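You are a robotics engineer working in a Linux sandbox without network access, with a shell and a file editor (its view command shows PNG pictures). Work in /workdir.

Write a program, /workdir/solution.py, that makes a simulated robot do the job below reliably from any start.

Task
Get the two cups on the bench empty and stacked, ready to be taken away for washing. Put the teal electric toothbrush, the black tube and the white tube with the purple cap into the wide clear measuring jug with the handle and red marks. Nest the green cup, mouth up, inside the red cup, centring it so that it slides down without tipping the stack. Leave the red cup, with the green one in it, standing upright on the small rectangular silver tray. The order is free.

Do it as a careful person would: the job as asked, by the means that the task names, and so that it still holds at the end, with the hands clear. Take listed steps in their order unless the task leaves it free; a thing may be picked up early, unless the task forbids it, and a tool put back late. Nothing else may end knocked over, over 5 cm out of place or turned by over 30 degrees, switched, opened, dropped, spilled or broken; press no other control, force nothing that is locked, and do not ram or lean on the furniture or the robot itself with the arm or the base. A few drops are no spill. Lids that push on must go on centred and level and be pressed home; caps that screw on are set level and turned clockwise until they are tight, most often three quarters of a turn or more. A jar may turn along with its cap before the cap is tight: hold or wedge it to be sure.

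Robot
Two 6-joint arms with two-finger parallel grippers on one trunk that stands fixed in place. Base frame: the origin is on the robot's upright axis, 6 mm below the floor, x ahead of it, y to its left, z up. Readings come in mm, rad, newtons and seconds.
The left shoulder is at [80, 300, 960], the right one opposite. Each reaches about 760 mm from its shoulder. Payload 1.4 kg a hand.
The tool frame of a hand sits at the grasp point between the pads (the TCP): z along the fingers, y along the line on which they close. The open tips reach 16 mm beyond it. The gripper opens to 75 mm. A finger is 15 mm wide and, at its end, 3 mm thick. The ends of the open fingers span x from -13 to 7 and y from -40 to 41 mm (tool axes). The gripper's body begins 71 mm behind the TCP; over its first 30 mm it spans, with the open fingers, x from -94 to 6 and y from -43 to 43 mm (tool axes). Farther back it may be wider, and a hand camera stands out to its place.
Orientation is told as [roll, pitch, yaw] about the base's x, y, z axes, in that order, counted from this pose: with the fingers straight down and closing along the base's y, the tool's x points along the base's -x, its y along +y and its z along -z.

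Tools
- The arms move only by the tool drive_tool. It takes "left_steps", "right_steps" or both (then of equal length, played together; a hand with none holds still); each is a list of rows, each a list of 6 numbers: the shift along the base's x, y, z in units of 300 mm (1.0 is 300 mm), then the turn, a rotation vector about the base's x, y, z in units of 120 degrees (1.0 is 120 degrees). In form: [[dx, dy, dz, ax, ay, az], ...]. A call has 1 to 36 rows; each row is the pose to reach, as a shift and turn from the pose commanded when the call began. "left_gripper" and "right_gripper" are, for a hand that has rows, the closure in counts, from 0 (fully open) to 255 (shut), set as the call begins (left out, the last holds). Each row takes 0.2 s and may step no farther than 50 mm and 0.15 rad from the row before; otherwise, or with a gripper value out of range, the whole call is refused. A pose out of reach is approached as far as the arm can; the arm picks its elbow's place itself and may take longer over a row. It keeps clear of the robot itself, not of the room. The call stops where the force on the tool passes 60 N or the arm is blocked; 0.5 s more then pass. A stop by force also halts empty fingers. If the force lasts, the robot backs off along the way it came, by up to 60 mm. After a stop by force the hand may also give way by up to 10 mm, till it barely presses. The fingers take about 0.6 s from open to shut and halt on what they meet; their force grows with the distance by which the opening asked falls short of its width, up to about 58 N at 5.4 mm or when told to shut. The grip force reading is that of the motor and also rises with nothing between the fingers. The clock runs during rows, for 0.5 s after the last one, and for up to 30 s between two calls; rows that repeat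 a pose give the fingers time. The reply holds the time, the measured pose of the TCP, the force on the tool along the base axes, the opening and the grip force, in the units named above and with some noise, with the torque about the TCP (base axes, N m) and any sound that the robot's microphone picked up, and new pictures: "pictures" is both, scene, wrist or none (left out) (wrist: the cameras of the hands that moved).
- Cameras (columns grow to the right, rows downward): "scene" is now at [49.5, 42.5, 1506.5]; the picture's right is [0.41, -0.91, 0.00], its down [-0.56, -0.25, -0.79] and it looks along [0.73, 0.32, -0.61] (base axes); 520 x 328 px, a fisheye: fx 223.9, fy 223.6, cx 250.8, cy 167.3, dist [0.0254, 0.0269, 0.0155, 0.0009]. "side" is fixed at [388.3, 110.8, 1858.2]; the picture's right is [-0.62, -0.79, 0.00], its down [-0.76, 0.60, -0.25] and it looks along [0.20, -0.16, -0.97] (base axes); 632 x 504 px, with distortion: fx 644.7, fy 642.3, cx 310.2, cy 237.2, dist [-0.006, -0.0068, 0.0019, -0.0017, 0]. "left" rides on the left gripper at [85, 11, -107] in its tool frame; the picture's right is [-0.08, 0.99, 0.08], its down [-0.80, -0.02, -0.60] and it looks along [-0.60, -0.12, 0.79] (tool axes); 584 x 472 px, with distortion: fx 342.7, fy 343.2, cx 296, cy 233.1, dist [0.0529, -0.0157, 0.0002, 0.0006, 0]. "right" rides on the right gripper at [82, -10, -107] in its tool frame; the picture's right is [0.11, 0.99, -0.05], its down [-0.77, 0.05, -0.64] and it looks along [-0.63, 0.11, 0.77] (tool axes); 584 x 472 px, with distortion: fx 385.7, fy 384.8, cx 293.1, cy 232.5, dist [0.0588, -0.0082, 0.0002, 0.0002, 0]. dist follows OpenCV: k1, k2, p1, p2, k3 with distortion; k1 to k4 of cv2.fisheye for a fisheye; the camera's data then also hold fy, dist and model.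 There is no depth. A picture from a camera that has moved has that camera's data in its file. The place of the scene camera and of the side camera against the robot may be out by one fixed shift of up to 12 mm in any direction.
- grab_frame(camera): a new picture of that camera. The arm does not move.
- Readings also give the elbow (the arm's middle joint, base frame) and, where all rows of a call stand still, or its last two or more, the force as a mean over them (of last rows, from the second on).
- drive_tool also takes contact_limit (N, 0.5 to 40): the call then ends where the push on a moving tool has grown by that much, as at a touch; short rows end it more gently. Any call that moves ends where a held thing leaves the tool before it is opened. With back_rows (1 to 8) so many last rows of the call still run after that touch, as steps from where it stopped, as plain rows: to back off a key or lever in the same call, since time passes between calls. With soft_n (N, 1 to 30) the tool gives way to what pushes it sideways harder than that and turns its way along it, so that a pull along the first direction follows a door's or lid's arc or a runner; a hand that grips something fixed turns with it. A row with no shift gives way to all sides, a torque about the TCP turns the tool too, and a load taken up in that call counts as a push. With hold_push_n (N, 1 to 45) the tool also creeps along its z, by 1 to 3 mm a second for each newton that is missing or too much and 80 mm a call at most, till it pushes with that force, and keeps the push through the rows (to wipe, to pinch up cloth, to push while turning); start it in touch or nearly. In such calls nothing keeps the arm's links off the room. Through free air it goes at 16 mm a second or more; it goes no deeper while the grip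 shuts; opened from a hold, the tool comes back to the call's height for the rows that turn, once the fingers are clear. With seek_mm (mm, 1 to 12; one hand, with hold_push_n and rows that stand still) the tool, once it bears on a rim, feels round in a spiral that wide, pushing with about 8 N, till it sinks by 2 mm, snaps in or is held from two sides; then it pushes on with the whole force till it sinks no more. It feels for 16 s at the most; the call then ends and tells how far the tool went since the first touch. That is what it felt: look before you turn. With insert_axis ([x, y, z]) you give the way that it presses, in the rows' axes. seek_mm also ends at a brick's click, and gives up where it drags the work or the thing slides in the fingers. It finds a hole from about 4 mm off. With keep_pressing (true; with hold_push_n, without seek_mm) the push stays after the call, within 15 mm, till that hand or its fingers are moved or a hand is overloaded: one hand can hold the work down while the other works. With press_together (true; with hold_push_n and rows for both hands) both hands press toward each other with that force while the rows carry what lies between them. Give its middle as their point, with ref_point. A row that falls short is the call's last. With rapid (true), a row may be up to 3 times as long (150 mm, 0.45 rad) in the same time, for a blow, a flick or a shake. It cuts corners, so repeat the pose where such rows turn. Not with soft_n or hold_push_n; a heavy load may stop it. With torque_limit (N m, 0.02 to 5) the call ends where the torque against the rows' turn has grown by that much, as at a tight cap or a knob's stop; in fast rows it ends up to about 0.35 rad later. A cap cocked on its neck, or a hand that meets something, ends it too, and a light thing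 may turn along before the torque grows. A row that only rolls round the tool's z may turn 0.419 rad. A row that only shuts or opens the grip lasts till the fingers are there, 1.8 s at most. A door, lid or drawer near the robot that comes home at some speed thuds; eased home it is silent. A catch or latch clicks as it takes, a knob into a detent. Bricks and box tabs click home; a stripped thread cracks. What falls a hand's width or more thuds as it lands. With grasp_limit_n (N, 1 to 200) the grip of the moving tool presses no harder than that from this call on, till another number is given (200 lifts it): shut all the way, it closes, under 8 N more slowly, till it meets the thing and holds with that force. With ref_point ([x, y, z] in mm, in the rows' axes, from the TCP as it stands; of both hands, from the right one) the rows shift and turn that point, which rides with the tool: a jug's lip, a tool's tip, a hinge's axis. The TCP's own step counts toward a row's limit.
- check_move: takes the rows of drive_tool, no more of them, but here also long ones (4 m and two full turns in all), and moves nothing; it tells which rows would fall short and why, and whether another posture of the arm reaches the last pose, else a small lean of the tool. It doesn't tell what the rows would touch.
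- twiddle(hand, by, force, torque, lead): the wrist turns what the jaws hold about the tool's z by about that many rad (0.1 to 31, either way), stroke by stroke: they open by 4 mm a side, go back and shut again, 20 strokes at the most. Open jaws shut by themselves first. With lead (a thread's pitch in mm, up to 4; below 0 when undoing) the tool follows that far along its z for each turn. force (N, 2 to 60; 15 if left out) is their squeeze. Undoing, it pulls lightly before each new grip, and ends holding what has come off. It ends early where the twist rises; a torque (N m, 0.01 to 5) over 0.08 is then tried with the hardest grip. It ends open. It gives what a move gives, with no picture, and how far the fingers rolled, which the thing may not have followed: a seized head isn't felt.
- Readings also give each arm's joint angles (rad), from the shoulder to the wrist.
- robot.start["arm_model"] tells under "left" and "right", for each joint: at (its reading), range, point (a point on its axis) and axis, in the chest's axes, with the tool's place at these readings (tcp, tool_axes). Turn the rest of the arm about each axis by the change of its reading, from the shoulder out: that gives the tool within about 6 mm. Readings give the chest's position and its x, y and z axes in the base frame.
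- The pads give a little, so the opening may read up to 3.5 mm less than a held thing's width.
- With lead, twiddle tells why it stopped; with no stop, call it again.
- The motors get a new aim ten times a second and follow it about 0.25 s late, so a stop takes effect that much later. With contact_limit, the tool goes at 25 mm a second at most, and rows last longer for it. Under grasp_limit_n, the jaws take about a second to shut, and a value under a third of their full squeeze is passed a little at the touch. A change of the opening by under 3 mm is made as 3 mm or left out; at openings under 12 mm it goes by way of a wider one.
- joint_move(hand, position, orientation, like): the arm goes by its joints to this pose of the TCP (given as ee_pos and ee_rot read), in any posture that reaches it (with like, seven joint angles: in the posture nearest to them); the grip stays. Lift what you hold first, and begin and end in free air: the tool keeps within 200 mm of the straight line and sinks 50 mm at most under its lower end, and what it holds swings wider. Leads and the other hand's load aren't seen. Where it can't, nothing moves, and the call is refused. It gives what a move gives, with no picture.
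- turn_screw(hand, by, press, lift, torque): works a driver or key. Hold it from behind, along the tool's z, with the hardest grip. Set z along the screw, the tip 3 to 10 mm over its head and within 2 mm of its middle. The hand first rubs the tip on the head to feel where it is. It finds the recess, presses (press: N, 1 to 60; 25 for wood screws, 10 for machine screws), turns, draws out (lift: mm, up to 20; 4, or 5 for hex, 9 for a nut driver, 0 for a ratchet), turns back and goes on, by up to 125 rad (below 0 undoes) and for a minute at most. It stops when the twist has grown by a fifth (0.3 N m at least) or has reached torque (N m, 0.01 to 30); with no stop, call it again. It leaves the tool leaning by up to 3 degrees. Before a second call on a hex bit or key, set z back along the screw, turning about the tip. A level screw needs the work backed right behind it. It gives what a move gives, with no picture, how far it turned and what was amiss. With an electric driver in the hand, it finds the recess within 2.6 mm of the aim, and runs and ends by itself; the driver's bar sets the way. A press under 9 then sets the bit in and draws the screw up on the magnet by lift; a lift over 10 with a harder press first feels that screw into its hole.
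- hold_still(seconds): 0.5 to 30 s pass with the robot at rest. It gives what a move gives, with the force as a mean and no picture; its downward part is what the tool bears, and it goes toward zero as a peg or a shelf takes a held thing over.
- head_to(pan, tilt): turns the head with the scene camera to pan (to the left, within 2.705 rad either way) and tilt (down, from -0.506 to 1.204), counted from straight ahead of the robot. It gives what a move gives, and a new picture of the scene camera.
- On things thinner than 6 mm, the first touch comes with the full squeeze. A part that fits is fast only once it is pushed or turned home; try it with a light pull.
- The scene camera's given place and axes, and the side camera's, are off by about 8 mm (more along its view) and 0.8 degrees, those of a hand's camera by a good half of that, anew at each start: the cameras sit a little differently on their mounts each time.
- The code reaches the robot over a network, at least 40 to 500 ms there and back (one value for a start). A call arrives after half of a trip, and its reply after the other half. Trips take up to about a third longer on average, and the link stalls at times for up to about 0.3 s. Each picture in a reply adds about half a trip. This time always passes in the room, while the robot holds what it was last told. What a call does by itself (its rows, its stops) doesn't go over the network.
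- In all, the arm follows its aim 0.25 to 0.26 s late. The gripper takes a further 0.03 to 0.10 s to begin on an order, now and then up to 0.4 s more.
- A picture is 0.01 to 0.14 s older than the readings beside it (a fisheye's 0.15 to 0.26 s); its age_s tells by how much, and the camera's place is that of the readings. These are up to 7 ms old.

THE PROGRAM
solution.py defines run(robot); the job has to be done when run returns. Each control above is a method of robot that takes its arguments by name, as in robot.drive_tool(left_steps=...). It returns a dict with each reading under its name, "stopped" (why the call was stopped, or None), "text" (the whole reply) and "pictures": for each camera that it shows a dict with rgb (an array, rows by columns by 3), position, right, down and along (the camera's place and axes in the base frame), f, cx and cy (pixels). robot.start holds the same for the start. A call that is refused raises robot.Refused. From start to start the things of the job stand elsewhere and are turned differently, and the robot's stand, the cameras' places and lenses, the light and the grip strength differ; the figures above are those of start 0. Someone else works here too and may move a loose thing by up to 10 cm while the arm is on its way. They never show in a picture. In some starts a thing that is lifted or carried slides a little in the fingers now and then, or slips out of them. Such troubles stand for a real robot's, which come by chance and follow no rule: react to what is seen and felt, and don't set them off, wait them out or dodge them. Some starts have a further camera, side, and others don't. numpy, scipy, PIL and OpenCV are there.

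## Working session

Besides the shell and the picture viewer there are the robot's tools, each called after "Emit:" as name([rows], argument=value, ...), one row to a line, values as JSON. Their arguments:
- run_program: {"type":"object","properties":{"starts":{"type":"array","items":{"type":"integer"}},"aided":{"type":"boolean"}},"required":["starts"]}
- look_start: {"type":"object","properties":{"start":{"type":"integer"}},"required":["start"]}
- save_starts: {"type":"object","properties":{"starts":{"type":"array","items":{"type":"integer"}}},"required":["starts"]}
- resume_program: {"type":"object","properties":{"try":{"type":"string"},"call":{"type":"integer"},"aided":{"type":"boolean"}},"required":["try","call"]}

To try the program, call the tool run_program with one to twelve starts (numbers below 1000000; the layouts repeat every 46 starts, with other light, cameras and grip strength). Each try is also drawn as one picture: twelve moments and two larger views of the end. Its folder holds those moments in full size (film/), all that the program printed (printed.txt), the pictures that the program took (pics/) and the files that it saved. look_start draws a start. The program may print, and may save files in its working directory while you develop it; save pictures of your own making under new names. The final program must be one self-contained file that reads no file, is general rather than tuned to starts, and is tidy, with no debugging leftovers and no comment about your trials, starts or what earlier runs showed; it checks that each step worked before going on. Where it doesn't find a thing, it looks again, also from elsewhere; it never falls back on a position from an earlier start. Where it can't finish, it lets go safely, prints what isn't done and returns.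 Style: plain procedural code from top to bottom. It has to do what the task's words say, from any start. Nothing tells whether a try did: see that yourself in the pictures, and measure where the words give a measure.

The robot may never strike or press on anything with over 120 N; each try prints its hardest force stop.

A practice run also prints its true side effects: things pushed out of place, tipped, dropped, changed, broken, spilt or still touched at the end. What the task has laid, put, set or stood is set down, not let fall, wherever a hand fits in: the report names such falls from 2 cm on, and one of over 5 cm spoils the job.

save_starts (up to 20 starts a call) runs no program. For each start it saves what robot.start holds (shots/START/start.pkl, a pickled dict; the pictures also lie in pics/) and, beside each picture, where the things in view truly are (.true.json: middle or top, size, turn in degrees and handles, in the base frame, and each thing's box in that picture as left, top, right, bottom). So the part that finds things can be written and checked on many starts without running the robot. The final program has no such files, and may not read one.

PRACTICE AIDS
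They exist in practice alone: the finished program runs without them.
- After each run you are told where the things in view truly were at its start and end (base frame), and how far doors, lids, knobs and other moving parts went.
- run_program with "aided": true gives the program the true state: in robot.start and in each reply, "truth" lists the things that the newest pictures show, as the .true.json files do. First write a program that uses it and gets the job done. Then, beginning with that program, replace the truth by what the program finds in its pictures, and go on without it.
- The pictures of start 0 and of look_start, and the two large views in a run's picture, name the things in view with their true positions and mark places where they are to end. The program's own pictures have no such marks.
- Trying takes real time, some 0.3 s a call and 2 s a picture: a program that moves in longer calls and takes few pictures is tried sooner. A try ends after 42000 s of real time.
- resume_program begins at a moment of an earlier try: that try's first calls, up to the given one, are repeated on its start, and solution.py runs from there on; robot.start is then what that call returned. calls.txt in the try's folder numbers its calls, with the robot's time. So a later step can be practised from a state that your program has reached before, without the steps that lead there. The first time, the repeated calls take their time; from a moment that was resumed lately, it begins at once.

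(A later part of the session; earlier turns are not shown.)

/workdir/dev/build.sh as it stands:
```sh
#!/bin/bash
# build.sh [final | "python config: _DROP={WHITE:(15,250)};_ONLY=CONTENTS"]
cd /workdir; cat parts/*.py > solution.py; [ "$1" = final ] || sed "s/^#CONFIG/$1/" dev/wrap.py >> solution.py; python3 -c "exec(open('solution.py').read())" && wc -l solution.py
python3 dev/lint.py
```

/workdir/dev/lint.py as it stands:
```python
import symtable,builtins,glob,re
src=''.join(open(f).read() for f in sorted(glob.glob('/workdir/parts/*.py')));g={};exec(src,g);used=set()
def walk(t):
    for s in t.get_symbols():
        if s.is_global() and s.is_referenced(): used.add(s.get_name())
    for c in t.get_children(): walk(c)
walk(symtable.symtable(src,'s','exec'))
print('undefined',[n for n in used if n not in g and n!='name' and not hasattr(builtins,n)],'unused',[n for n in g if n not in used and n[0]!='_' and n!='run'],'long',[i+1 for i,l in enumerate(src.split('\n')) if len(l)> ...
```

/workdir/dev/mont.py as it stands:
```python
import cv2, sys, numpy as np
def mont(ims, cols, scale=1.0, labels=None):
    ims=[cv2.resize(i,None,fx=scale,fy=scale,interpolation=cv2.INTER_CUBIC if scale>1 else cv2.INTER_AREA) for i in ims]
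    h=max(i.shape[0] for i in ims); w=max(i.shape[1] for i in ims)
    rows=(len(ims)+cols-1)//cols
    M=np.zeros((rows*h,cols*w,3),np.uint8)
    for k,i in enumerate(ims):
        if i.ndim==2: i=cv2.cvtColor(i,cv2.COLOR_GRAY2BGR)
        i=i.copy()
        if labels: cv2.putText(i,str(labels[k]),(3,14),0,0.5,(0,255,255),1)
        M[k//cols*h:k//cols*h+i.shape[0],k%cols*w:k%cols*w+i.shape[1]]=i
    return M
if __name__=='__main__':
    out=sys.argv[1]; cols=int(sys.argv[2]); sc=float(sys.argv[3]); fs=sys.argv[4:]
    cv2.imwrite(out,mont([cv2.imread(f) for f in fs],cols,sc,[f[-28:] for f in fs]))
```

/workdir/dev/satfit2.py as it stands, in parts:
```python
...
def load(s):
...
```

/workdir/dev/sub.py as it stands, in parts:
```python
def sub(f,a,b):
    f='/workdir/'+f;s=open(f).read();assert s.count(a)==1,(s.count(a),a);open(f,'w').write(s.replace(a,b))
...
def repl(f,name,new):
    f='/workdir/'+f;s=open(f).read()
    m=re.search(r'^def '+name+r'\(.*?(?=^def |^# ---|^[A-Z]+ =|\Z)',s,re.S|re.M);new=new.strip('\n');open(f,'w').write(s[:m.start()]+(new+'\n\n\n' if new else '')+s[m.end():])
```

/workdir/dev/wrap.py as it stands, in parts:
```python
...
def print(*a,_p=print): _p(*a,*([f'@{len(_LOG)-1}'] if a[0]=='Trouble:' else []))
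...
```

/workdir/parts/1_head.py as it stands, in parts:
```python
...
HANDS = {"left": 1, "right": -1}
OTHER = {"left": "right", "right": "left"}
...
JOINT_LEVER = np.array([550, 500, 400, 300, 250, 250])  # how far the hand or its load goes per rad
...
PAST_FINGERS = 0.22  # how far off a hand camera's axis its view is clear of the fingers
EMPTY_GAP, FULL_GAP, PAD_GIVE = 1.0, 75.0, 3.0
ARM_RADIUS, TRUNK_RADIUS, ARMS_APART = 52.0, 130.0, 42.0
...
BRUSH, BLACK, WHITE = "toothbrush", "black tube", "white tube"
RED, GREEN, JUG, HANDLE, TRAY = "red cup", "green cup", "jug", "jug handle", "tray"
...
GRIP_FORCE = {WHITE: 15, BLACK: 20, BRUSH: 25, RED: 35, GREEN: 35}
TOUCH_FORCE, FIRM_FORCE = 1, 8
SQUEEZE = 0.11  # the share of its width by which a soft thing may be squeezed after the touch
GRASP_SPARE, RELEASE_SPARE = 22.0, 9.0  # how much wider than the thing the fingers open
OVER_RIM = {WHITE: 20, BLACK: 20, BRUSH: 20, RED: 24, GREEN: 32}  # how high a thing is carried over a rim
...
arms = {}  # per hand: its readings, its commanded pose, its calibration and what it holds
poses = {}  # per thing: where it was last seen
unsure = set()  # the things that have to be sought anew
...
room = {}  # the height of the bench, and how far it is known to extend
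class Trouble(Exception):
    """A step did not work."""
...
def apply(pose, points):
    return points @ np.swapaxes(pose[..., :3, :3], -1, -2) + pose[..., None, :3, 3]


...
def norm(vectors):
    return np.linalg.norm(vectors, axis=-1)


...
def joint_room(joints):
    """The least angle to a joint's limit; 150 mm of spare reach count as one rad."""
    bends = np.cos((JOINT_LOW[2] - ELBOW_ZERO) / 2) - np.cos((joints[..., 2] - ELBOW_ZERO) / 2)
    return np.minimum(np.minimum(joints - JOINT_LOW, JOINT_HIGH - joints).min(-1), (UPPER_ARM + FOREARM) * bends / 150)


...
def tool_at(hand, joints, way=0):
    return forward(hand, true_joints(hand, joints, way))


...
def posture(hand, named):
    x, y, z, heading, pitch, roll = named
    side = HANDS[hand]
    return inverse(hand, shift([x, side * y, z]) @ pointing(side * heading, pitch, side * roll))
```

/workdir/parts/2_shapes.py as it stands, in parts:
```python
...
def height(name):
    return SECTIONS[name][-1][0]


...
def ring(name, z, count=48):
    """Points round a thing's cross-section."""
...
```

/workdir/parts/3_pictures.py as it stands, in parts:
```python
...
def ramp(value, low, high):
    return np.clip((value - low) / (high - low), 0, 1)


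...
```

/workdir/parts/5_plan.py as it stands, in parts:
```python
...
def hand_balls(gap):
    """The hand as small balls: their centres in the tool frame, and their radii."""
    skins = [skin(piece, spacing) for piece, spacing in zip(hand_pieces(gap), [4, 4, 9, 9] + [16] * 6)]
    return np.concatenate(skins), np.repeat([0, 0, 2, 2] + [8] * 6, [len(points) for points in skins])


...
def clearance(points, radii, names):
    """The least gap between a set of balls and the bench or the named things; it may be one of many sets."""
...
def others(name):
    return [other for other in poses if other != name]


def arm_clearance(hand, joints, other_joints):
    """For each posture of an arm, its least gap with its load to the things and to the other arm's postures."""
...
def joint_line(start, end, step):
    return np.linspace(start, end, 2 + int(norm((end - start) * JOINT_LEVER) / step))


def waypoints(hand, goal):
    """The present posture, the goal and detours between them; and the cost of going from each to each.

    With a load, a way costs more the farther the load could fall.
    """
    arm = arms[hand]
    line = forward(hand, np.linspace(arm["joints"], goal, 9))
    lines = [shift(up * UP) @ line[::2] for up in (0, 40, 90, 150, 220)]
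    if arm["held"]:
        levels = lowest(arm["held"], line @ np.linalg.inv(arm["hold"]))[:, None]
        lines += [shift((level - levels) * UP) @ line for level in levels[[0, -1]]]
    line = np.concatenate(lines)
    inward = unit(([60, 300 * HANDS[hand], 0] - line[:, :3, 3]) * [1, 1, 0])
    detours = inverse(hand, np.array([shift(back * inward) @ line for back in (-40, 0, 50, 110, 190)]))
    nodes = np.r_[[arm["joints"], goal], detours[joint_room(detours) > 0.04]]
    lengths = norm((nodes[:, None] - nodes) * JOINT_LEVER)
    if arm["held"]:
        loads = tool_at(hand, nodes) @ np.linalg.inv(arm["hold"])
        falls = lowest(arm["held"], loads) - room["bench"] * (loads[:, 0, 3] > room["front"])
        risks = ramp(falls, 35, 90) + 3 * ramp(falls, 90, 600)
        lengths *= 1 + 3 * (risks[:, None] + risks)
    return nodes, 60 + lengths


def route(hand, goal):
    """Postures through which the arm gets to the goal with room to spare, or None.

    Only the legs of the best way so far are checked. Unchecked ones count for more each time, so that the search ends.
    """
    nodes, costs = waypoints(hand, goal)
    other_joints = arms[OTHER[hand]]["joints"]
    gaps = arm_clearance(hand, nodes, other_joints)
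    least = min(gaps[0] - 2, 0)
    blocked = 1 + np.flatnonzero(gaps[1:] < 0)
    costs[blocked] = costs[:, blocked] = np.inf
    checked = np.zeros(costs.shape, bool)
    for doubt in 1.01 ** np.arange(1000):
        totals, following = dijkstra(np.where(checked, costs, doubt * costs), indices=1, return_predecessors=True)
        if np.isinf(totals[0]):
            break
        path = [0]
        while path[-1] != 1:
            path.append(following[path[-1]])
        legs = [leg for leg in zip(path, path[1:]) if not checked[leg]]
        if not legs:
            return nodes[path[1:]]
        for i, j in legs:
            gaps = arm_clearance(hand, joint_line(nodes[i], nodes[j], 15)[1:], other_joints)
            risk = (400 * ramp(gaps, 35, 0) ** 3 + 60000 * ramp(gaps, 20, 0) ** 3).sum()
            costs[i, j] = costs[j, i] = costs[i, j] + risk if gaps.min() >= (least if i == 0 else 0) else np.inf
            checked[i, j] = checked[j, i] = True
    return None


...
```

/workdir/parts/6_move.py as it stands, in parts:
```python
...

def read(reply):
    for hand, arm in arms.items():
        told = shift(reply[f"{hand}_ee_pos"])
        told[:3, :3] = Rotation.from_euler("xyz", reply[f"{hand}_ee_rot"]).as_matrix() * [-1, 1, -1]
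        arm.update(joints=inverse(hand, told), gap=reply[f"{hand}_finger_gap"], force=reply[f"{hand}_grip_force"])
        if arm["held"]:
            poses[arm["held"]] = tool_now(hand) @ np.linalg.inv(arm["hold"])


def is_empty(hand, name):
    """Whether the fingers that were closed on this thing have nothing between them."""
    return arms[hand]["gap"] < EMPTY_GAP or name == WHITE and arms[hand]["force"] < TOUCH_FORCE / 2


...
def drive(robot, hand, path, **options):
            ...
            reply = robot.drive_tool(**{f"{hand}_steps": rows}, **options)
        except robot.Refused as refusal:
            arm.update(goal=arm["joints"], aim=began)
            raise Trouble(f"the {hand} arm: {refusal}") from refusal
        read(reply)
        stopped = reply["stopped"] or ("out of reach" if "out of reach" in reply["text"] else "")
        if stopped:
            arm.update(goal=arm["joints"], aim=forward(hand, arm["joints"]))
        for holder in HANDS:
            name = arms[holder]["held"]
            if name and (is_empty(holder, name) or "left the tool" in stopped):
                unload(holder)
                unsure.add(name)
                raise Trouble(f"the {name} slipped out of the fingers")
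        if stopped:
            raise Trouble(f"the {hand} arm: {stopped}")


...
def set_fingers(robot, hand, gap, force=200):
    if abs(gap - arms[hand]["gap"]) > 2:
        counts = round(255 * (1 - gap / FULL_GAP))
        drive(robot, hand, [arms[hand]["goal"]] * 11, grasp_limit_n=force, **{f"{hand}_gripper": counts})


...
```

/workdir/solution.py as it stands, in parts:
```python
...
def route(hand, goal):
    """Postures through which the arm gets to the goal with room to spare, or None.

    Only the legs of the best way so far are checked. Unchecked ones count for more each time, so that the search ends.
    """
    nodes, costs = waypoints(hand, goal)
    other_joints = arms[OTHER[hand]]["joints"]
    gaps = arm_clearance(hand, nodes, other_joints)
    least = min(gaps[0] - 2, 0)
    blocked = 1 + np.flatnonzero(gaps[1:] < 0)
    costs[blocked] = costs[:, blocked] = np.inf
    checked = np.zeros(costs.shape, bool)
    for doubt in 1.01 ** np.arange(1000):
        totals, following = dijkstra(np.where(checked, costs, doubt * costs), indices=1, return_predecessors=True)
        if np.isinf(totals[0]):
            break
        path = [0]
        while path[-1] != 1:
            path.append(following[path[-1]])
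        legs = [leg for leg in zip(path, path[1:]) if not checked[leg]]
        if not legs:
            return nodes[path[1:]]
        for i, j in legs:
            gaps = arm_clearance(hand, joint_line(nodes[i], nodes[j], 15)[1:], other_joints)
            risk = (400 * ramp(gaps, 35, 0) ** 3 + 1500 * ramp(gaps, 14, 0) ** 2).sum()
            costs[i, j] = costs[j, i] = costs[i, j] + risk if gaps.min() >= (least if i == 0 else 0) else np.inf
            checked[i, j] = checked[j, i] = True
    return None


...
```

```bash
cd /workdir && cat dev/sub.py && python3 - <<'E'
import sys;sys.path.insert(0,'dev')
from sub import *
sub('parts/5_plan.py','''            risk = (400 * ramp(gaps, 35, 0) ** 3 + 1500 * ramp(gaps, 14, 0) ** 2).sum()
''','''            risk = (400 * ramp(gaps, 35, 0) ** 3 + 60000 * ramp(gaps, 20, 0) ** 3).sum()
''')
E
export OMP_NUM_THREADS=1; (python3 dev/route_eval.py 0 2 > /tmp/r0.txt & python3 dev/route_eval.py 1 2 > /tmp/r1.txt; wait); cat /tmp/r0.txt /tmp/r1.txt
```

```text
def sub(f,a,b):
    f='/workdir/'+f;s=open(f).read();assert s.count(a)==1,(s.count(a),a);open(f,'w').write(s.replace(a,b))
import re
def repl(f,name,new):
    f='/workdir/'+f;s=open(f).read()
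    m=re.search(r'^def '+name+r'\(.*?(?=^def |^# ---|^[A-Z]+ =|\Z)',s,re.S|re.M);new=new.strip('\n');open(f,'w').write(s[:m.start()]+(new+'\n\n\n' if new else '')+s[m.end():])
037_start74/ 76 white tube ends 31 22 min 12.3 legs 4 1.1s
037_start76/ 215 red cup ends 31 30 min 6.2 legs 8 5.7s
037_start76/ 260 red cup ends 29 24 min 2.9 legs 5 4.7s
037_start80/ 79 white tube ends 25 22 min 9.5 legs 4 1.6s
314 legs 2.590909090909091 time 48.28539562225342 5.690510034561157 high way 7426.7668121818715
037_start64/ 412 None ends 43 50 min 5.2 legs 3 1.4s
037_start73/ 76 white tube ends 30 22 min 11.7 legs 5 1.5s
037_start73/ 184 black tube ends 18 30 min 13.8 legs 6 1.7s
037_start79/ 77 white tube ends 22 23 min 13.2 legs 7 1.7s
037_start81/ 281 red cup ends 28 24 min 13.3 legs 4 1.9s
037_start81/ 392 red cup ends 32 24 min 6.4 legs 6 3.8s
343 legs 2.684931506849315 time 48.84765315055847 3.79640793800354 high way 7356.13529029102
```

```bash
cd /workdir && grep -n "60000" parts/5_plan.py; cat > /tmp/r.py <<'E'
exec(open('/workdir/dev/off.py').read())
np.set_printoptions(precision=0)
for run,call in (('76',215),('76',260),('80',79),('64',412),('81',392),('73',76)):
    s=[s for s in pickle.load(open(f'runs/037_start{run}/routes.pkl','rb')) if s['call']==call][0]
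    for k in('arms','poses','room'): globals()[k].clear();globals()[k].update(s[k])
    h=s['hand'];a=arms[h];r=route(h,s['goal'])
    c=[a['joints'],*r];line=np.concatenate([joint_line(x,y,4) for x,y in zip(c,c[1:])])
    g=arm_clearance(h,line,arms[OTHER[h]]['joints']);k=g.argmin()
    g2=arm_clearance(h,line,posture(OTHER[h],(300,550,1100,0,25,0)))
    print(run,call,a['held'],f'{g.min():.1f} without other arm {g2.min():.1f}',[np.int32(tool_at(h,j)[:3,3]).tolist() for j in c],tool_at(h,line[k])[:3,3])
E
python3 /tmp/r.py
```

```text
110:            risk = (400 * ramp(gaps, 35, 0) ** 3 + 60000 * ramp(gaps, 20, 0) ** 3).sum()
76 215 red cup 6.2 without other arm 6.2 [[644, -29, 931], [630, -39, 924], [600, -50, 932], [600, -50, 925], [546, -75, 932], [531, -85, 932], [514, -96, 932], [511, -101, 926], [487, -107, 928]] [554. -72. 933.]
76 260 red cup 2.9 without other arm 2.9 [[501, -147, 930], [501, -147, 939], [501, -148, 970], [614, -45, 941], [659, 19, 941], [697, 88, 940]] [568. -95. 954.]
80 79 white tube 9.5 without other arm 9.5 [[612, -238, 954], [562, -244, 954], [569, -329, 1094], [611, -370, 1092], [605, -388, 1091]] [ 571. -321. 1080.]
64 412 None 5.2 without other arm 50.0 [[600, 150, 986], [515, 217, 1043], [475, 224, 1083], [363, 289, 1081]] [ 544.  193. 1022.]
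81 392 red cup 6.4 without other arm 6.4 [[566, -251, 945], [605, -248, 945], [605, -248, 951], [627, -82, 954], [580, 25, 950], [580, 25, 944], [626, 87, 945]] [ 627. -128.  954.]
73 76 white tube 11.7 without other arm 11.7 [[538, -87, 970], [545, -104, 973], [561, -105, 1019], [561, -105, 1059], [592, -113, 1105], [664, -112, 1104]] [ 587. -111. 1096.]
```

```bash
cd /workdir && cat > /tmp/r.py <<'E'
exec(open('/workdir/dev/off.py').read())
np.set_printoptions(precision=0)
for run,call in (('76',215),('76',260),('81',392),('80',79)):
    s=[s for s in pickle.load(open(f'runs/037_start{run}/routes.pkl','rb')) if s['call']==call][0]
    for k in('arms','poses','room'): globals()[k].clear();globals()[k].update(s[k])
    h=s['hand'];a=arms[h];r=route(h,s['goal'])
    print(run,call,h,{n:poses[n][:3,3] for n in (RED,GREEN,JUG,HANDLE,TRAY)},room['front'])
    c=[a['joints'],*r];line=np.concatenate([joint_line(x,y,4) for x,y in zip(c,c[1:])])
    load=np.concatenate([ring(a["held"], z, 16) for z in np.linspace(0, height(a["held"]), 12)])
    pts,rad=hand_balls(a['gap']);t=tool_at(h,line)
    print({n:(round(clearance(apply(t,pts),rad,[n]).min()),round(clearance(apply(t@np.linalg.inv(a['hold']),load),0,[n]).min())) for n in others(a['held'])})
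    nodes,costs=waypoints(h,s['goal']);g=arm_clearance(h,nodes,arms[OTHER[h]]['joints'])
    print(len(nodes),(g>15).sum());print(np.int32([(tool_at(h,j)@np.linalg.inv(a['hold']))[:3,3] for j in nodes[g>15]]).tolist())
E
python3 /tmp/r.py
```

```text
76 215 right {'red cup': array([667., -58., 844.]), 'green cup': array([537., -14., 816.]), 'jug': array([ 634., -234.,  818.]), 'jug handle': array([ 610., -142.,  818.]), 'tray': array([716., 119., 814.])} 472.93298616119534
{'green cup': (26, 23), 'black tube': (50, 26), 'toothbrush': (50, 26), 'white tube': (50, 26), 'jug': (50, 26), 'jug handle': (22, 6), 'tray': (50, 26)}
187 139
[[666, -56, 843], [520, -120, 841], [639, -78, 847], [556, -103, 840], [639, -78, 886], [556, -103, 880], [632, -76, 936], [556, -103, 930], [556, -102, 989], [657, -69, 844], [639, -78, 844], [556, -103, 847], [680, -48, 836], [657, -69, 837], [556, -103, 840], [666, -56, 843], [638, -76, 847], [520, -120, 841], [663, -55, 883], [638, -76, 886], [519, -119, 880], [635, -75, 936], [519, -119, 930], [564, -108, 994], [519, -119, 990], [519, -118, 1059], [666, -56, 843], [653, -66, 843], [638, -76, 844], [542, -115, 847], [519, -119, 847], [666, -56, 837], [653, -66, 837], [638, -76, 837], [542, -115, 840], [520, -120, 841], [622, -77, 844], [518, -129, 845], [474, -140, 841], [622, -77, 884], [518, -129, 885], [474, -139, 881], [622, -76, 934], [518, -128, 935], [474, -139, 931], [592, -96, 996], [558, -114, 997], [518, -128, 995], [474, -139, 990], [518, -128, 1064], [474, -139, 1060], [622, -77, 844], [539, -122, 846], [518, -129, 846], [497, -135, 847], [474, -140, 848], [622, -77, 837], [539, -122, 839], [518, -129, 839], [497, -135, 840], [474, -140, 841], [538, -122, 848], [504, -139, 848], [464, -153, 846], [420, -164, 841], [538, -121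, 887], [504, -138, 888], [464, -153, 886], [420, -164, 881], [538, -121, 937], [503, -138, 938], [464, -152, 936], [420, -163, 931], [568, -101, 994], [538, -121, 997], [503, -138, 997], [464, -152, 995], [420, -163, 991], [538, -120, 1066], [503, -137, 1067], [464, -152, 1065], [420, -163, 1061], [538, -122, 845], [522, -130, 845], [504, -139, 845], [484, -146, 846], [464, -153, 846], [443, -159, 847], [420, -164, 848], [538, -122, 838], [522, -130, 838], [504, -139, 839], [484, -146, 839], [464, -153, 840], [443, -159, 840], [420, -164, 841], [496, -136, 845], [466, -154, 848], [431, -171, 848], [392, -184, 846], [348, -195, 842], [496, -136, 885], [466, -154, 888], [431, -171, 888], [391, -184, 886], [348, -195, 882], [496, -136, 935], [466, -154, 938], [431, -170, 938], [391, -184, 936], [348, -195, 932], [496, -135, 995], [466, -154, 997], [431, -170, 998], [391, -184, 996], [347, -194, 992], [496, -135, 1064], [466, -153, 1067], [430, -170, 1067], [391, -183, 1065], [347, -194, 1061], [496, -136, 845], [482, -146, 845], [466, -154, 845], [449, -163, 845], [431, -171, 846], [412, -178, 846], [392, -184, 847], [370, -190, 848], [348, -195, 849], [496, -136, 838], [482, -146, 838], [466, -155, 838], [449, -163, 839], [431, -171, 839], [412, -178, 839], [392, -184, 840], [370, -190, 841], [348, -195, 842]]
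76 260 left {'red cup': array([ 523., -121.,  841.]), 'green cup': array([537., -14., 816.]), 'jug': array([ 634., -234.,  818.]), 'jug handle': array([ 610., -142.,  818.]), 'tray': array([716., 119., 814.])} 472.93298616119534
{'green cup': (13, 3), 'black tube': (50, 30), 'toothbrush': (50, 30), 'white tube': (50, 30), 'jug': (50, 30), 'jug handle': (26, 18), 'tray': (50, 24)}
159 111
[[524, -119, 841], [716, 119, 850], [524, -119, 841], [679, 50, 850], [716, 119, 850], [524, -120, 880], [634, -15, 887], [681, 47, 887], [582, -72, 933], [524, -119, 841], [658, 17, 843], [678, 50, 843], [698, 84, 842], [715, 120, 842], [524, -119, 850], [658, 16, 852], [679, 50, 852], [699, 84, 851], [716, 119, 850], [633, 70, 851], [666, 137, 854], [488, -85, 881], [633, 70, 891], [666, 136, 894], [488, -86, 931], [543, -42, 934], [592, 9, 937], [633, 70, 940], [666, 136, 943], [488, -87, 991], [543, -43, 994], [592, 9, 996], [614, 40, 844], [633, 70, 844], [651, 103, 844], [666, 137, 845], [488, -84, 851], [614, 40, 853], [633, 70, 853], [651, 103, 854], [666, 137, 854], [445, -43, 842], [579, 95, 851], [609, 155, 854], [445, -43, 882], [579, 95, 891], [609, 155, 894], [445, -44, 932], [495, -5, 935], [541, 40, 938], [579, 94, 941], [609, 154, 944], [445, -45, 991], [495, -6, 994], [541, 40, 998], [579, 94, 1001], [609, 154, 1004], [444, -46, 1061], [495, -7, 1064], [541, 39, 1067], [445, -43, 842], [579, 95, 845], [595, 124, 845], [609, 155, 845], [445, -43, 851], [579, 95, 854], [595, 124, 854], [609, 155, 854], [388, 12, 842], [433, 43, 845], [473, 82, 849], [507, 128, 852], [533, 179, 855], [388, 11, 882], [432, 43, 885], [472, 82, 888], [506, 128, 892], [533, 179, 895], [388, 11, 932], [432, 42, 935], [472, 81, 938], [506, 127, 941], [533, 179, 944], [387, 10, 992], [432, 42, 995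], [472, 81, 998], [506, 127, 1001], [533, 178, 1004], [387, 9, 1062], [432, 41, 1065], [472, 80, 1068], [506, 126, 1071], [533, 178, 1074], [388, 12, 842], [411, 27, 843], [433, 43, 843], [453, 62, 844], [473, 82, 844], [490, 104, 845], [507, 128, 845], [521, 153, 845], [533, 179, 845], [388, 12, 852], [411, 26, 852], [433, 43, 853], [453, 62, 853], [473, 82, 854], [490, 104, 854], [507, 128, 854], [521, 153, 854], [533, 179, 855]]
81 392 right {'red cup': array([ 575., -218.,  857.]), 'green cup': array([549., -86., 827.]), 'jug': array([ 597., -387.,  827.]), 'jug handle': array([ 519., -441.,  827.]), 'tray': array([612., 133., 821.])} 520.8203778640412
{'green cup': (6, 7), 'black tube': (50, 30), 'toothbrush': (50, 30), 'white tube': (50, 30), 'jug': (50, 30), 'jug handle': (50, 30), 'tray': (50, 23)}
180 133
[[575, -219, 857], [610, 117, 857], [614, -216, 856], [614, -216, 896], [649, -128, 902], [673, -40, 901], [614, -215, 946], [653, -129, 950], [615, -215, 1005], [614, -216, 856], [633, -172, 856], [614, -216, 863], [633, -172, 863], [575, -219, 857], [625, 36, 863], [610, 117, 857], [575, -219, 896], [629, 35, 902], [575, -218, 946], [608, -135, 953], [629, -50, 953], [575, -218, 1006], [611, -136, 1011], [576, -218, 1075], [575, -219, 857], [594, -178, 857], [619, 77, 852], [609, 117, 850], [575, -219, 863], [594, -178, 863], [625, 36, 860], [620, 77, 858], [610, 117, 857], [525, -223, 857], [574, 16, 865], [555, 93, 861], [525, -222, 896], [574, 16, 905], [554, 94, 901], [525, -222, 946], [559, -145, 953], [576, -64, 956], [574, 16, 955], [560, 93, 949], [525, -222, 1006], [559, -145, 1013], [576, -64, 1015], [585, 14, 1012], [525, -221, 1076], [561, -145, 1081], [525, -223, 857], [545, -185, 857], [574, 15, 856], [567, 55, 855], [555, 93, 855], [525, -223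, 863], [545, -185, 863], [574, 16, 862], [567, 55, 862], [555, 93, 861], [466, -227, 856], [501, -158, 863], [505, 60, 862], [466, -226, 896], [501, -158, 903], [505, 61, 902], [466, -226, 946], [501, -158, 953], [520, -84, 956], [521, -9, 956], [505, 61, 952], [466, -226, 1006], [501, -157, 1013], [520, -83, 1016], [521, -9, 1015], [505, 62, 1011], [465, -225, 1076], [501, -157, 1083], [520, -83, 1085], [526, -10, 1083], [466, -227, 856], [486, -193, 857], [501, -158, 857], [515, 25, 856], [505, 60, 856], [466, -227, 863], [486, -193, 863], [501, -158, 863], [515, 25, 862], [505, 60, 862], [387, -232, 855], [423, -175, 863], [445, -111, 867], [450, -46, 866], [439, 16, 863], [386, -231, 895], [423, -174, 903], [445, -111, 907], [450, -46, 906], [439, 16, 903], [386, -231, 945], [423, -174, 953], [445, -111, 956], [450, -45, 956], [439, 17, 952], [386, -231, 1005], [423, -174, 1013], [445, -110, 1016], [450, -45, 1016], [439, 17, 1012], [386, -230, 1075], [423, -173, 1083], [444, -109, 1086], [450, -44, 1086], [439, 18, 1082], [387, -232, 855], [407, -204, 856], [423, -175, 856], [436, -144, 857], [445, -111, 857], [450, -79, 857], [450, -46, 857], [447, -14, 857], [439, 16, 856], [387, -232, 862], [407, -204, 862], [423, -175, 863], [436, -144, 863], [445, -111, 863], [450, -79, 863], [450, -46, 863], [447, -14, 863], [439, 16, 863]]
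80 79 right {'red cup': array([698., -79., 811.]), 'green cup': array([560., -95., 814.]), 'jug': array([ 622., -389.,  814.]), 'jug handle': array([ 716., -384.,  814.]), 'tray': array([692., 173., 812.])} 532.0218106178394
{'red cup': (50, 25), 'green cup': (50, 25), 'black tube': (50, 25), 'toothbrush': (38, 25), 'jug': (50, 10), 'jug handle': (50, 25), 'tray': (50, 25)}
145 119
[[611, -240, 836], [640, -394, 979], [680, -401, 1018], [661, -269, 835], [666, -288, 834], [611, -240, 836], [621, -271, 865], [640, -394, 979], [622, -271, 905], [640, -395, 1018], [640, -395, 1068], [611, -240, 836], [616, -255, 836], [621, -271, 835], [635, -328, 977], [637, -349, 977], [639, -372, 978], [640, -394, 979], [562, -245, 836], [572, -273, 866], [581, -307, 899], [591, -387, 979], [562, -245, 876], [572, -273, 905], [581, -307, 939], [588, -345, 976], [591, -387, 1019], [562, -245, 926], [572, -273, 955], [581, -307, 989], [588, -345, 1026], [591, -387, 1068], [562, -245, 836], [567, -259, 836], [572, -273, 836], [576, -289, 835], [572, -273, 978], [576, -289, 977], [581, -307, 977], [584, -325, 977], [588, -345, 977], [590, -366, 978], [591, -387, 979], [502, -252, 837], [512, -276, 866], [521, -305, 899], [528, -340, 937], [532, -377, 979], [502, -252, 876], [512, -276, 906], [521, -305, 939], [528, -340, 977], [532, -377, 1019], [502, -252, 926], [512, -276, 955], [521, -305, 989], [528, -340, 1026], [532, -378, 1069], [502, -252, 986], [512, -276, 1015], [521, -305, 1049], [528, -340, 1086], [532, -378, 1128], [502, -252, 837], [507, -263, 836], [512, -276, 836], [517, -290, 835], [521, -305, 835], [525, -322, 835], [529, -340, 835], [531, -358, 836], [533, -377, 836], [502, -252, 979], [507, -263, 979], [512, -276, 978], [516, -290, 978], [521, -305, 978], [525, -322, 977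], [528, -340, 978], [530, -358, 978], [532, -377, 979], [424, -261, 837], [433, -280, 866], [442, -304, 899], [449, -333, 937], [453, -365, 979], [424, -261, 877], [433, -280, 906], [441, -304, 939], [449, -333, 977], [453, -365, 1019], [423, -261, 926], [432, -280, 956], [441, -304, 989], [448, -333, 1027], [453, -365, 1069], [423, -261, 986], [432, -280, 1015], [441, -304, 1049], [448, -333, 1086], [453, -365, 1128], [424, -261, 837], [428, -270, 836], [433, -280, 836], [438, -291, 836], [442, -304, 835], [446, -318, 835], [450, -333, 835], [452, -348, 836], [454, -364, 837], [423, -261, 979], [428, -269, 979], [432, -280, 978], [437, -291, 978], [441, -304, 978], [445, -318, 978], [449, -333, 978], [451, -349, 978], [453, -365, 979]]
```

```bash
cd /workdir && python3 - <<'E'
import sys;sys.path.insert(0,'dev')
from sub import *
sub('parts/5_plan.py','''    nodes = np.r_[[arm["joints"], goal], detours[joint_room(detours) > 0.04]]
    lengths = norm((nodes[:, None] - nodes) * JOINT_LEVER)
''','''    detours = detours[joint_room(detours) > 0.04]
    twins = np.triu(norm((detours[:, None] - detours) * JOINT_LEVER) < 25, 1).any(0)
    nodes = np.r_[[arm["joints"], goal], detours[~twins]]
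    lengths = norm((nodes[:, None] - nodes) * JOINT_LEVER)
''')
sub('parts/5_plan.py','for doubt in 1.01 ** np.arange(1000):','for doubt in 1.004 ** np.arange(2000):')
E
export OMP_NUM_THREADS=1; (python3 dev/route_eval.py 0 2 > /tmp/r0.txt & python3 dev/route_eval.py 1 2 > /tmp/r1.txt; wait); cat /tmp/r0.txt /tmp/r1.txt
```

```text
037_start76/ 215 red cup ends 31 30 min 8.5 legs 4 9.8s
314 legs 2.242424242424242 time 52.52383065223694 9.798610925674438 high way 7995.903450479493
037_start64/ 412 None ends 43 50 min 5.2 legs 2 1.5s
343 legs 2.1506849315068495 time 44.335620403289795 2.502835512161255 high way 7732.754562132417
```

```bash
cd /workdir && python3 - <<'E'
import sys;sys.path.insert(0,'dev')
from sub import *
sub('parts/1_head.py','EMPTY_GAP, FULL_GAP, PAD_GIVE = 1.0, 75.0, 3.0','EMPTY_GAP, FULL_GAP, GAP_STEP = 1.0, 75.0, 3.25\nTOUCH_FORCE = 0.8  # the grip force reads less while the fingers are free')
sub('parts/1_head.py','''TOUCH_FORCE, FIRM_FORCE = 1, 8
SQUEEZE = 0.11  # the share of its width by which a soft thing may be squeezed after the touch
''','''SOFT_GRIP = 0.09  # the force for each mm of width that holds a soft tube and leaves no dent
''')
sub('parts/6_move.py','arms[hand]["force"] < TOUCH_FORCE / 2','arms[hand]["force"] < TOUCH_FORCE')
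sub('parts/6_move.py','''        read(reply)
        stopped =''','''        gaps = {holder: arms[holder]["gap"] for holder in HANDS}
        read(reply)
        stopped =''')
sub('parts/6_move.py','''        for holder in HANDS:
            name = arms[holder]["held"]
            if name and (is_empty(holder, name) or "left the tool" in stopped):''','''        for holder, gap in gaps.items():
            name = arms[holder]["held"]
            if name and (is_empty(holder, name) or "left the tool" in stopped and arms[holder]["gap"] < 0.9 * gap):''')
sub('parts/6_move.py','if abs(gap - arms[hand]["gap"]) > 2:','if abs(gap - arms[hand]["gap"]) > GAP_STEP / 2:')
repl('parts/7_act.py','grasp','''
def squeeze(robot, hand, name, width):
    """Close the fingers step by step, only so far that they hold. Tells whether the thing is firm."""
    arm = arms[hand]
    for gap in np.arange(width + GAP_STEP, width / 3, -GAP_STEP):
        touched, before = arm["force"] > TOUCH_FORCE, arm["gap"]
        set_fingers(robot, hand, gap, GRIP_FORCE[name])
        arm["give"] += touched * (before - arm["gap"])
        if touched and arm["force"] > SOFT_GRIP * width:
            break
    return arm["gap"] > gap + 2


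def grasp(robot, hand, name, width):
    """Close the fingers on a thing of this width; gently on the white tube, which may be soft."""
    if name != WHITE or squeeze(robot, hand, name, width):
        set_fingers(robot, hand, 0, GRIP_FORCE[name])
    if is_empty(hand, name) or not width - 25 < arms[hand]["gap"] < width + 15:
        unsure.add(name)
        raise Trouble(f"the fingers missed the {name}")
''')
E
dev/build.sh "_ONLY=[WHITE]"
```

```text
1791 solution.py
undefined [] unused ['build_edges'] long []
```

Emit:
run_program(starts=[74,75,68,81], aided=true)

```text
start 74: the program ran to its end; ended at 486 s after 133 calls; force stops 0; side effects: none; picture: runs/045_start74/film.png
truly, at the start (base frame, mm): electric toothbrush middle [562.0, -22.0, 934.0], turned 105.0 degrees; measuring jug middle [618.0, -298.0, 898.0], turned -81.0 degrees; face wash tube middle [715.0, -74.0, 925.0], turned 82.0 degrees; hair gel tube middle [527.0, -172.0, 888.0], turned 129.0 degrees; rinse mug middle [562.0, -23.0, 868.0], turned 105.0 degrees; red cup middle [715.0, -74.0, 873.0], turned 82.0 degrees; jewellery tray middle [601.0, 209.0, 833.0], turned 118.0 degrees; gold bangle middle [612.0, 360.0, 830.0], turned 88.0 degrees; silver locket middle [615.0, 440.0, 831.0], turned 88.0 degrees; polish drawer middle [627.0, 357.0, 703.0], slid to 0.0 (shut 0.0, open 240.0); wide middle drawer middle [606.0, -145.0, 722.0], slid to 0.0 (shut 0.0, open 240.0); lipstick cap middle [727.0, -206.0, 877.0], turned -117.0 degrees; lipstick middle [727.0, -206.0, 859.0], turned -117.0 degrees; red nail tips middle [739.0, -385.0, 839.0], turned -139.0 degrees; toothbrush head middle [569.0, -21.0, 1030.0], turned to 0.0 degrees (shut 0.0, open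 360.0); brush drawer middle [627.0, 357.0, 553.0], slid to 0.0 (shut 0.0, open 240.0)
truly, at the end (base frame, mm): electric toothbrush middle [562.0, -22.0, 934.0], turned 105.0 degrees; measuring jug middle [618.0, -298.0, 898.0], turned -81.0 degrees; face wash tube middle [715.0, -74.0, 925.0], turned 82.0 degrees; hair gel tube middle [636.0, -284.0, 892.0], turned 92.0 degrees; rinse mug middle [562.0, -23.0, 868.0], turned 105.0 degrees; red cup middle [715.0, -74.0, 873.0], turned 82.0 degrees; jewellery tray middle [601.0, 209.0, 833.0], turned 118.0 degrees; toothbrush head middle [569.0, -21.0, 1030.0], turned to 0.0 degrees (shut 0.0, open 360.0); gold bangle middle [612.0, 360.0, 830.0], turned 88.0 degrees; silver locket middle [615.0, 440.0, 831.0], turned 88.0 degrees; lipstick cap middle [727.0, -206.0, 877.0], turned -117.0 degrees; lipstick middle [727.0, -206.0, 859.0], turned -117.0 degrees
truly, parts that move: polish drawer slides from 0 (shut) to 240 (open) mm: 0 at the start, 0 to 0 on the way, 0 at the end; wide middle drawer slides from 0 (shut) to 240 (open) mm: 0 at the start, 0 to 0 on the way, 0 at the end; toothbrush head turns from 0 (shut) to 360 (open) degrees: 0 at the start, 0 to 0 on the way, 0 at the end; brush drawer slides from 0 (shut) to 240 (open) mm: 0 at the start, 0 to 0 on the way, 0 at the end; toothbrush button slides from 0 (shut) to 3 (open) mm: -0 at the start, -0 to -0 on the way, -0 at the end; hair dryer switch turns from 0 (shut) to 50 (open) degrees: -0 at the start, -0 to -0 on the way, -0 at the end; wax heat dial turns from 0 (shut) to 140 (open) degrees: 0 at the start, 0 to 0 on the way, 0 at the end
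Not done: the toothbrush in the jug, the black tube in the jug, the red cup in the tray, the green cup in the red cup

start 75: the program ran to its end; ended at 454 s after 130 calls; force stops 0; side effects: none; picture: runs/045_start75/film.png
truly, at the start (base frame, mm): electric toothbrush middle [504.0, 133.0, 936.0], turned 105.0 degrees; measuring jug middle [637.0, -161.0, 900.0], turned 105.0 degrees; face wash tube middle [649.0, 92.0, 927.0], turned 96.0 degrees; hair gel tube middle [485.0, 64.0, 890.0], turned 120.0 degrees; rinse mug middle [504.0, 133.0, 870.0], turned 105.0 degrees; red cup middle [649.0, 92.0, 875.0], turned 96.0 degrees; jewellery tray middle [490.0, 296.0, 835.0], turned 77.0 degrees; toothbrush button middle [521.0, 137.0, 927.0], slid to -0.0 (shut 0.0, open 3.0); toothbrush head middle [511.0, 135.0, 1032.0], turned to 0.0 degrees (shut 0.0, open 360.0); gold bangle middle [575.0, 468.0, 832.0], turned 92.0 degrees; polish drawer middle [551.0, 464.0, 705.0], slid to 39.2 (shut 0.0, open 240.0); silver locket middle [573.0, 547.0, 833.0], turned 92.0 degrees; roller drawer middle [624.0, -539.0, 705.0], slid to 0.0 (shut 0.0, open 240.0); wide middle drawer middle [607.0, -37.0, 724.0], slid to 0.0 (shut 0.0, open 240.0); lipstick cap middle [761.0, -152.0, 878.0], turned -88.0 degrees; water beaker middle [772.0, 427.0, 892.0], turned 92.0 degrees
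truly, at the end (base frame, mm): electric toothbrush middle [504.0, 133.0, 936.0], turned 105.0 degrees; measuring jug middle [637.0, -161.0, 900.0], turned 105.0 degrees; face wash tube middle [649.0, 92.0, 927.0], turned 96.0 degrees; hair gel tube middle [657.0, -170.0, 894.0], turned 95.0 degrees; rinse mug middle [504.0, 133.0, 870.0], turned 105.0 degrees; red cup middle [649.0, 92.0, 875.0], turned 96.0 degrees; jewellery tray middle [490.0, 296.0, 835.0], turned 77.0 degrees; toothbrush head middle [511.0, 135.0, 1032.0], turned to 0.0 degrees (shut 0.0, open 360.0); toothbrush button middle [521.0, 137.0, 927.0], slid to -0.0 (shut 0.0, open 3.0); gold bangle middle [575.0, 468.0, 832.0], turned 92.0 degrees; silver locket middle [573.0, 547.0, 833.0], turned 92.0 degrees
truly, parts that move: toothbrush button slides from 0 (shut) to 3 (open) mm: -0 at the start, -0 to -0 on the way, -0 at the end; toothbrush head turns from 0 (shut) to 360 (open) degrees: 0 at the start, 0 to 0 on the way, 0 at the end; polish drawer slides from 0 (shut) to 240 (open) mm: 39.2 at the start, 39.2 to 39.2 on the way, 39.2 at the end; roller drawer slides from 0 (shut) to 240 (open) mm: 0 at the start, 0 to 0 on the way, 0 at the end; wide middle drawer slides from 0 (shut) to 240 (open) mm: 0 at the start, 0 to 0 on the way, 0 at the end; hair dryer switch turns from 0 (shut) to 50 (open) degrees: -0 at the start, -0 to -0 on the way, -0 at the end; wax heat dial turns from 0 (shut) to 140 (open) degrees: 0 at the start, 0 to 0 on the way, 0 at the end
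Not done: the toothbrush in the jug, the black tube in the jug, the red cup in the tray, the green cup in the red cup

start 68: the program ran to its end; ended at 761 s after 221 calls; force stops 0; side effects: none; picture: runs/045_start68/film.png
truly, at the start (base frame, mm): electric toothbrush middle [541.0, 15.0, 934.0], turned 109.0 degrees; measuring jug middle [658.0, -251.0, 898.0], turned 150.0 degrees; face wash tube middle [669.0, 38.0, 926.0], turned 86.0 degrees; hair gel tube middle [693.0, -121.0, 888.0], turned -84.0 degrees; rinse mug middle [541.0, 15.0, 868.0], turned 109.0 degrees; red cup middle [669.0, 38.0, 873.0], turned 86.0 degrees; jewellery tray middle [667.0, 182.0, 834.0], turned 114.0 degrees; gold bangle middle [584.0, 401.0, 831.0], turned 96.0 degrees; silver locket middle [576.0, 480.0, 832.0], turned 96.0 degrees; polish drawer middle [599.0, 400.0, 704.0], slid to 0.0 (shut 0.0, open 240.0); toothbrush head middle [549.0, 17.0, 1031.0], turned to 0.0 degrees (shut 0.0, open 360.0); wide middle drawer middle [649.0, -100.0, 722.0], slid to 0.0 (shut 0.0, open 240.0); water beaker middle [786.0, 343.0, 891.0], turned 96.0 degrees; lipstick cap middle [776.0, -160.0, 877.0], turned -119.0 degrees; brush drawer middle [599.0, 400.0, 554.0], slid to 0.0 (shut 0.0, open 240.0); lipstick middle [776.0, -160.0, 859.0], turned -119.0 degrees
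truly, at the end (base frame, mm): electric toothbrush middle [541.0, 15.0, 934.0], turned 109.0 degrees; measuring jug middle [658.0, -251.0, 898.0], turned 150.0 degrees; face wash tube middle [669.0, 38.0, 926.0], turned 86.0 degrees; hair gel tube middle [693.0, -124.0, 888.0], turned -83.0 degrees; rinse mug middle [541.0, 15.0, 868.0], turned 109.0 degrees; red cup middle [669.0, 38.0, 873.0], turned 86.0 degrees; jewellery tray middle [667.0, 182.0, 834.0], turned 114.0 degrees; toothbrush head middle [549.0, 17.0, 1031.0], turned to 0.0 degrees (shut 0.0, open 360.0); gold bangle middle [584.0, 401.0, 831.0], turned 96.0 degrees; silver locket middle [576.0, 480.0, 832.0], turned 96.0 degrees
truly, parts that move: polish drawer slides from 0 (shut) to 240 (open) mm: 0 at the start, 0 to 0 on the way, 0 at the end; toothbrush head turns from 0 (shut) to 360 (open) degrees: 0 at the start, 0 to 0 on the way, 0 at the end; wide middle drawer slides from 0 (shut) to 240 (open) mm: 0 at the start, 0 to 0 on the way, 0 at the end; brush drawer slides from 0 (shut) to 240 (open) mm: 0 at the start, 0 to 0 on the way, 0 at the end; toothbrush button slides from 0 (shut) to 3 (open) mm: -0 at the start, -0 to -0 on the way, -0 at the end; hair dryer switch turns from 0 (shut) to 50 (open) degrees: -0 at the start, -0 to -0 on the way, -0 at the end; wax heat dial turns from 0 (shut) to 140 (open) degrees: 0 at the start, 0 to 0 on the way, 0 at the end
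Trouble: the right arm: stopped in row 3 (right hand): the held thing left the tool; the commanded pose is now the measured one @73
Trouble: the right arm: stopped in row 4 (right hand): the held thing left the tool; the commanded pose is now the measured one @93
Trouble: the right arm: stopped in row 1 (right hand): the held thing left the tool; the commanded pose is now the measured one @112
Trouble: the right arm: stopped in row 3 (right hand): the held thing left the tool; the commanded pose is now the measured one @131
Trouble: the right arm: stopped in row 4 (right hand): the held thing left the tool; the commanded pose is now the measured one @150
Trouble: the right arm: stopped in row 1 (right hand): the held thing left the tool; the commanded pose is now the measured one @170
Trouble: the right arm: stopped in row 2 (right hand): the held thing left the tool; the commanded pose is now the measured one @190
Not done: the white tube in the jug, the toothbrush in the jug, the black tube in the jug, the red cup in the tray, the green cup in the red cup

start 81: the program ran to its end; ended at 602 s after 194 calls; force stops 0; side effects: none; picture: runs/045_start81/film.png
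truly, at the start (base frame, mm): electric toothbrush middle [547.0, -86.0, 935.0], turned 105.0 degrees; measuring jug middle [583.0, -395.0, 899.0], turned -147.0 degrees; face wash tube middle [662.0, -123.0, 927.0], turned 85.0 degrees; hair gel tube middle [593.0, -219.0, 889.0], turned 5.0 degrees; rinse mug middle [547.0, -86.0, 869.0], turned 105.0 degrees; red cup middle [662.0, -123.0, 874.0], turned 85.0 degrees; jewellery tray middle [602.0, 132.0, 835.0], turned 84.0 degrees; gold bangle middle [631.0, 350.0, 832.0], turned 86.0 degrees; silver locket middle [636.0, 430.0, 833.0], turned 86.0 degrees; wide middle drawer middle [575.0, -153.0, 723.0], slid to 38.7 (shut 0.0, open 240.0); toothbrush head middle [554.0, -84.0, 1032.0], turned to 0.0 degrees (shut 0.0, open 360.0); lipstick cap middle [701.0, -269.0, 878.0], turned -63.0 degrees; lipstick middle [701.0, -269.0, 860.0], turned -63.0 degrees; polish drawer middle [646.0, 346.0, 705.0], slid to 0.0 (shut 0.0, open 240.0); brush drawer middle [603.0, 349.0, 555.0], slid to 43.8 (shut 0.0, open 240.0); eye pencil middle [569.0, 285.0, 523.0], turned -96.0 degrees
truly, at the end (base frame, mm): electric toothbrush middle [547.0, -86.0, 935.0], turned 105.0 degrees; measuring jug middle [583.0, -395.0, 899.0], turned -147.0 degrees; face wash tube middle [662.0, -123.0, 927.0], turned 85.0 degrees; hair gel tube middle [616.0, -392.0, 893.0], turned -118.0 degrees; rinse mug middle [547.0, -86.0, 869.0], turned 105.0 degrees; red cup middle [662.0, -123.0, 874.0], turned 85.0 degrees; jewellery tray middle [602.0, 132.0, 835.0], turned 84.0 degrees; toothbrush head middle [554.0, -84.0, 1032.0], turned to 0.0 degrees (shut 0.0, open 360.0); gold bangle middle [631.0, 350.0, 832.0], turned 86.0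 degrees; lipstick cap middle [701.0, -269.0, 878.0], turned -63.0 degrees; silver locket middle [636.0, 430.0, 833.0], turned 86.0 degrees; lipstick middle [701.0, -269.0, 860.0], turned -63.0 degrees; wide middle drawer middle [575.0, -153.0, 723.0], slid to 38.7 (shut 0.0, open 240.0)
truly, parts that move: wide middle drawer slides from 0 (shut) to 240 (open) mm: 38.7 at the start, 38.7 to 38.7 on the way, 38.7 at the end; toothbrush head turns from 0 (shut) to 360 (open) degrees: 0 at the start, 0 to 0 on the way, 0 at the end; polish drawer slides from 0 (shut) to 240 (open) mm: 0 at the start, 0 to 0 on the way, 0 at the end; brush drawer slides from 0 (shut) to 240 (open) mm: 43.8 at the start, 43.8 to 43.8 on the way, 43.8 at the end; roller drawer slides from 0 (shut) to 240 (open) mm: 31.7 at the start, 31.7 to 31.7 on the way, 31.7 at the end; toothbrush button slides from 0 (shut) to 3 (open) mm: -0 at the start, -0 to -0 on the way, -0 at the end; hair dryer switch turns from 0 (shut) to 50 (open) degrees: -0 at the start, -0 to -0 on the way, -0 at the end; wax heat dial turns from 0 (shut) to 140 (open) degrees: 0 at the start, 0 to 0 on the way, 0 at the end
Not done: the toothbrush in the jug, the black tube in the jug, the red cup in the tray, the green cup in the red cup
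```

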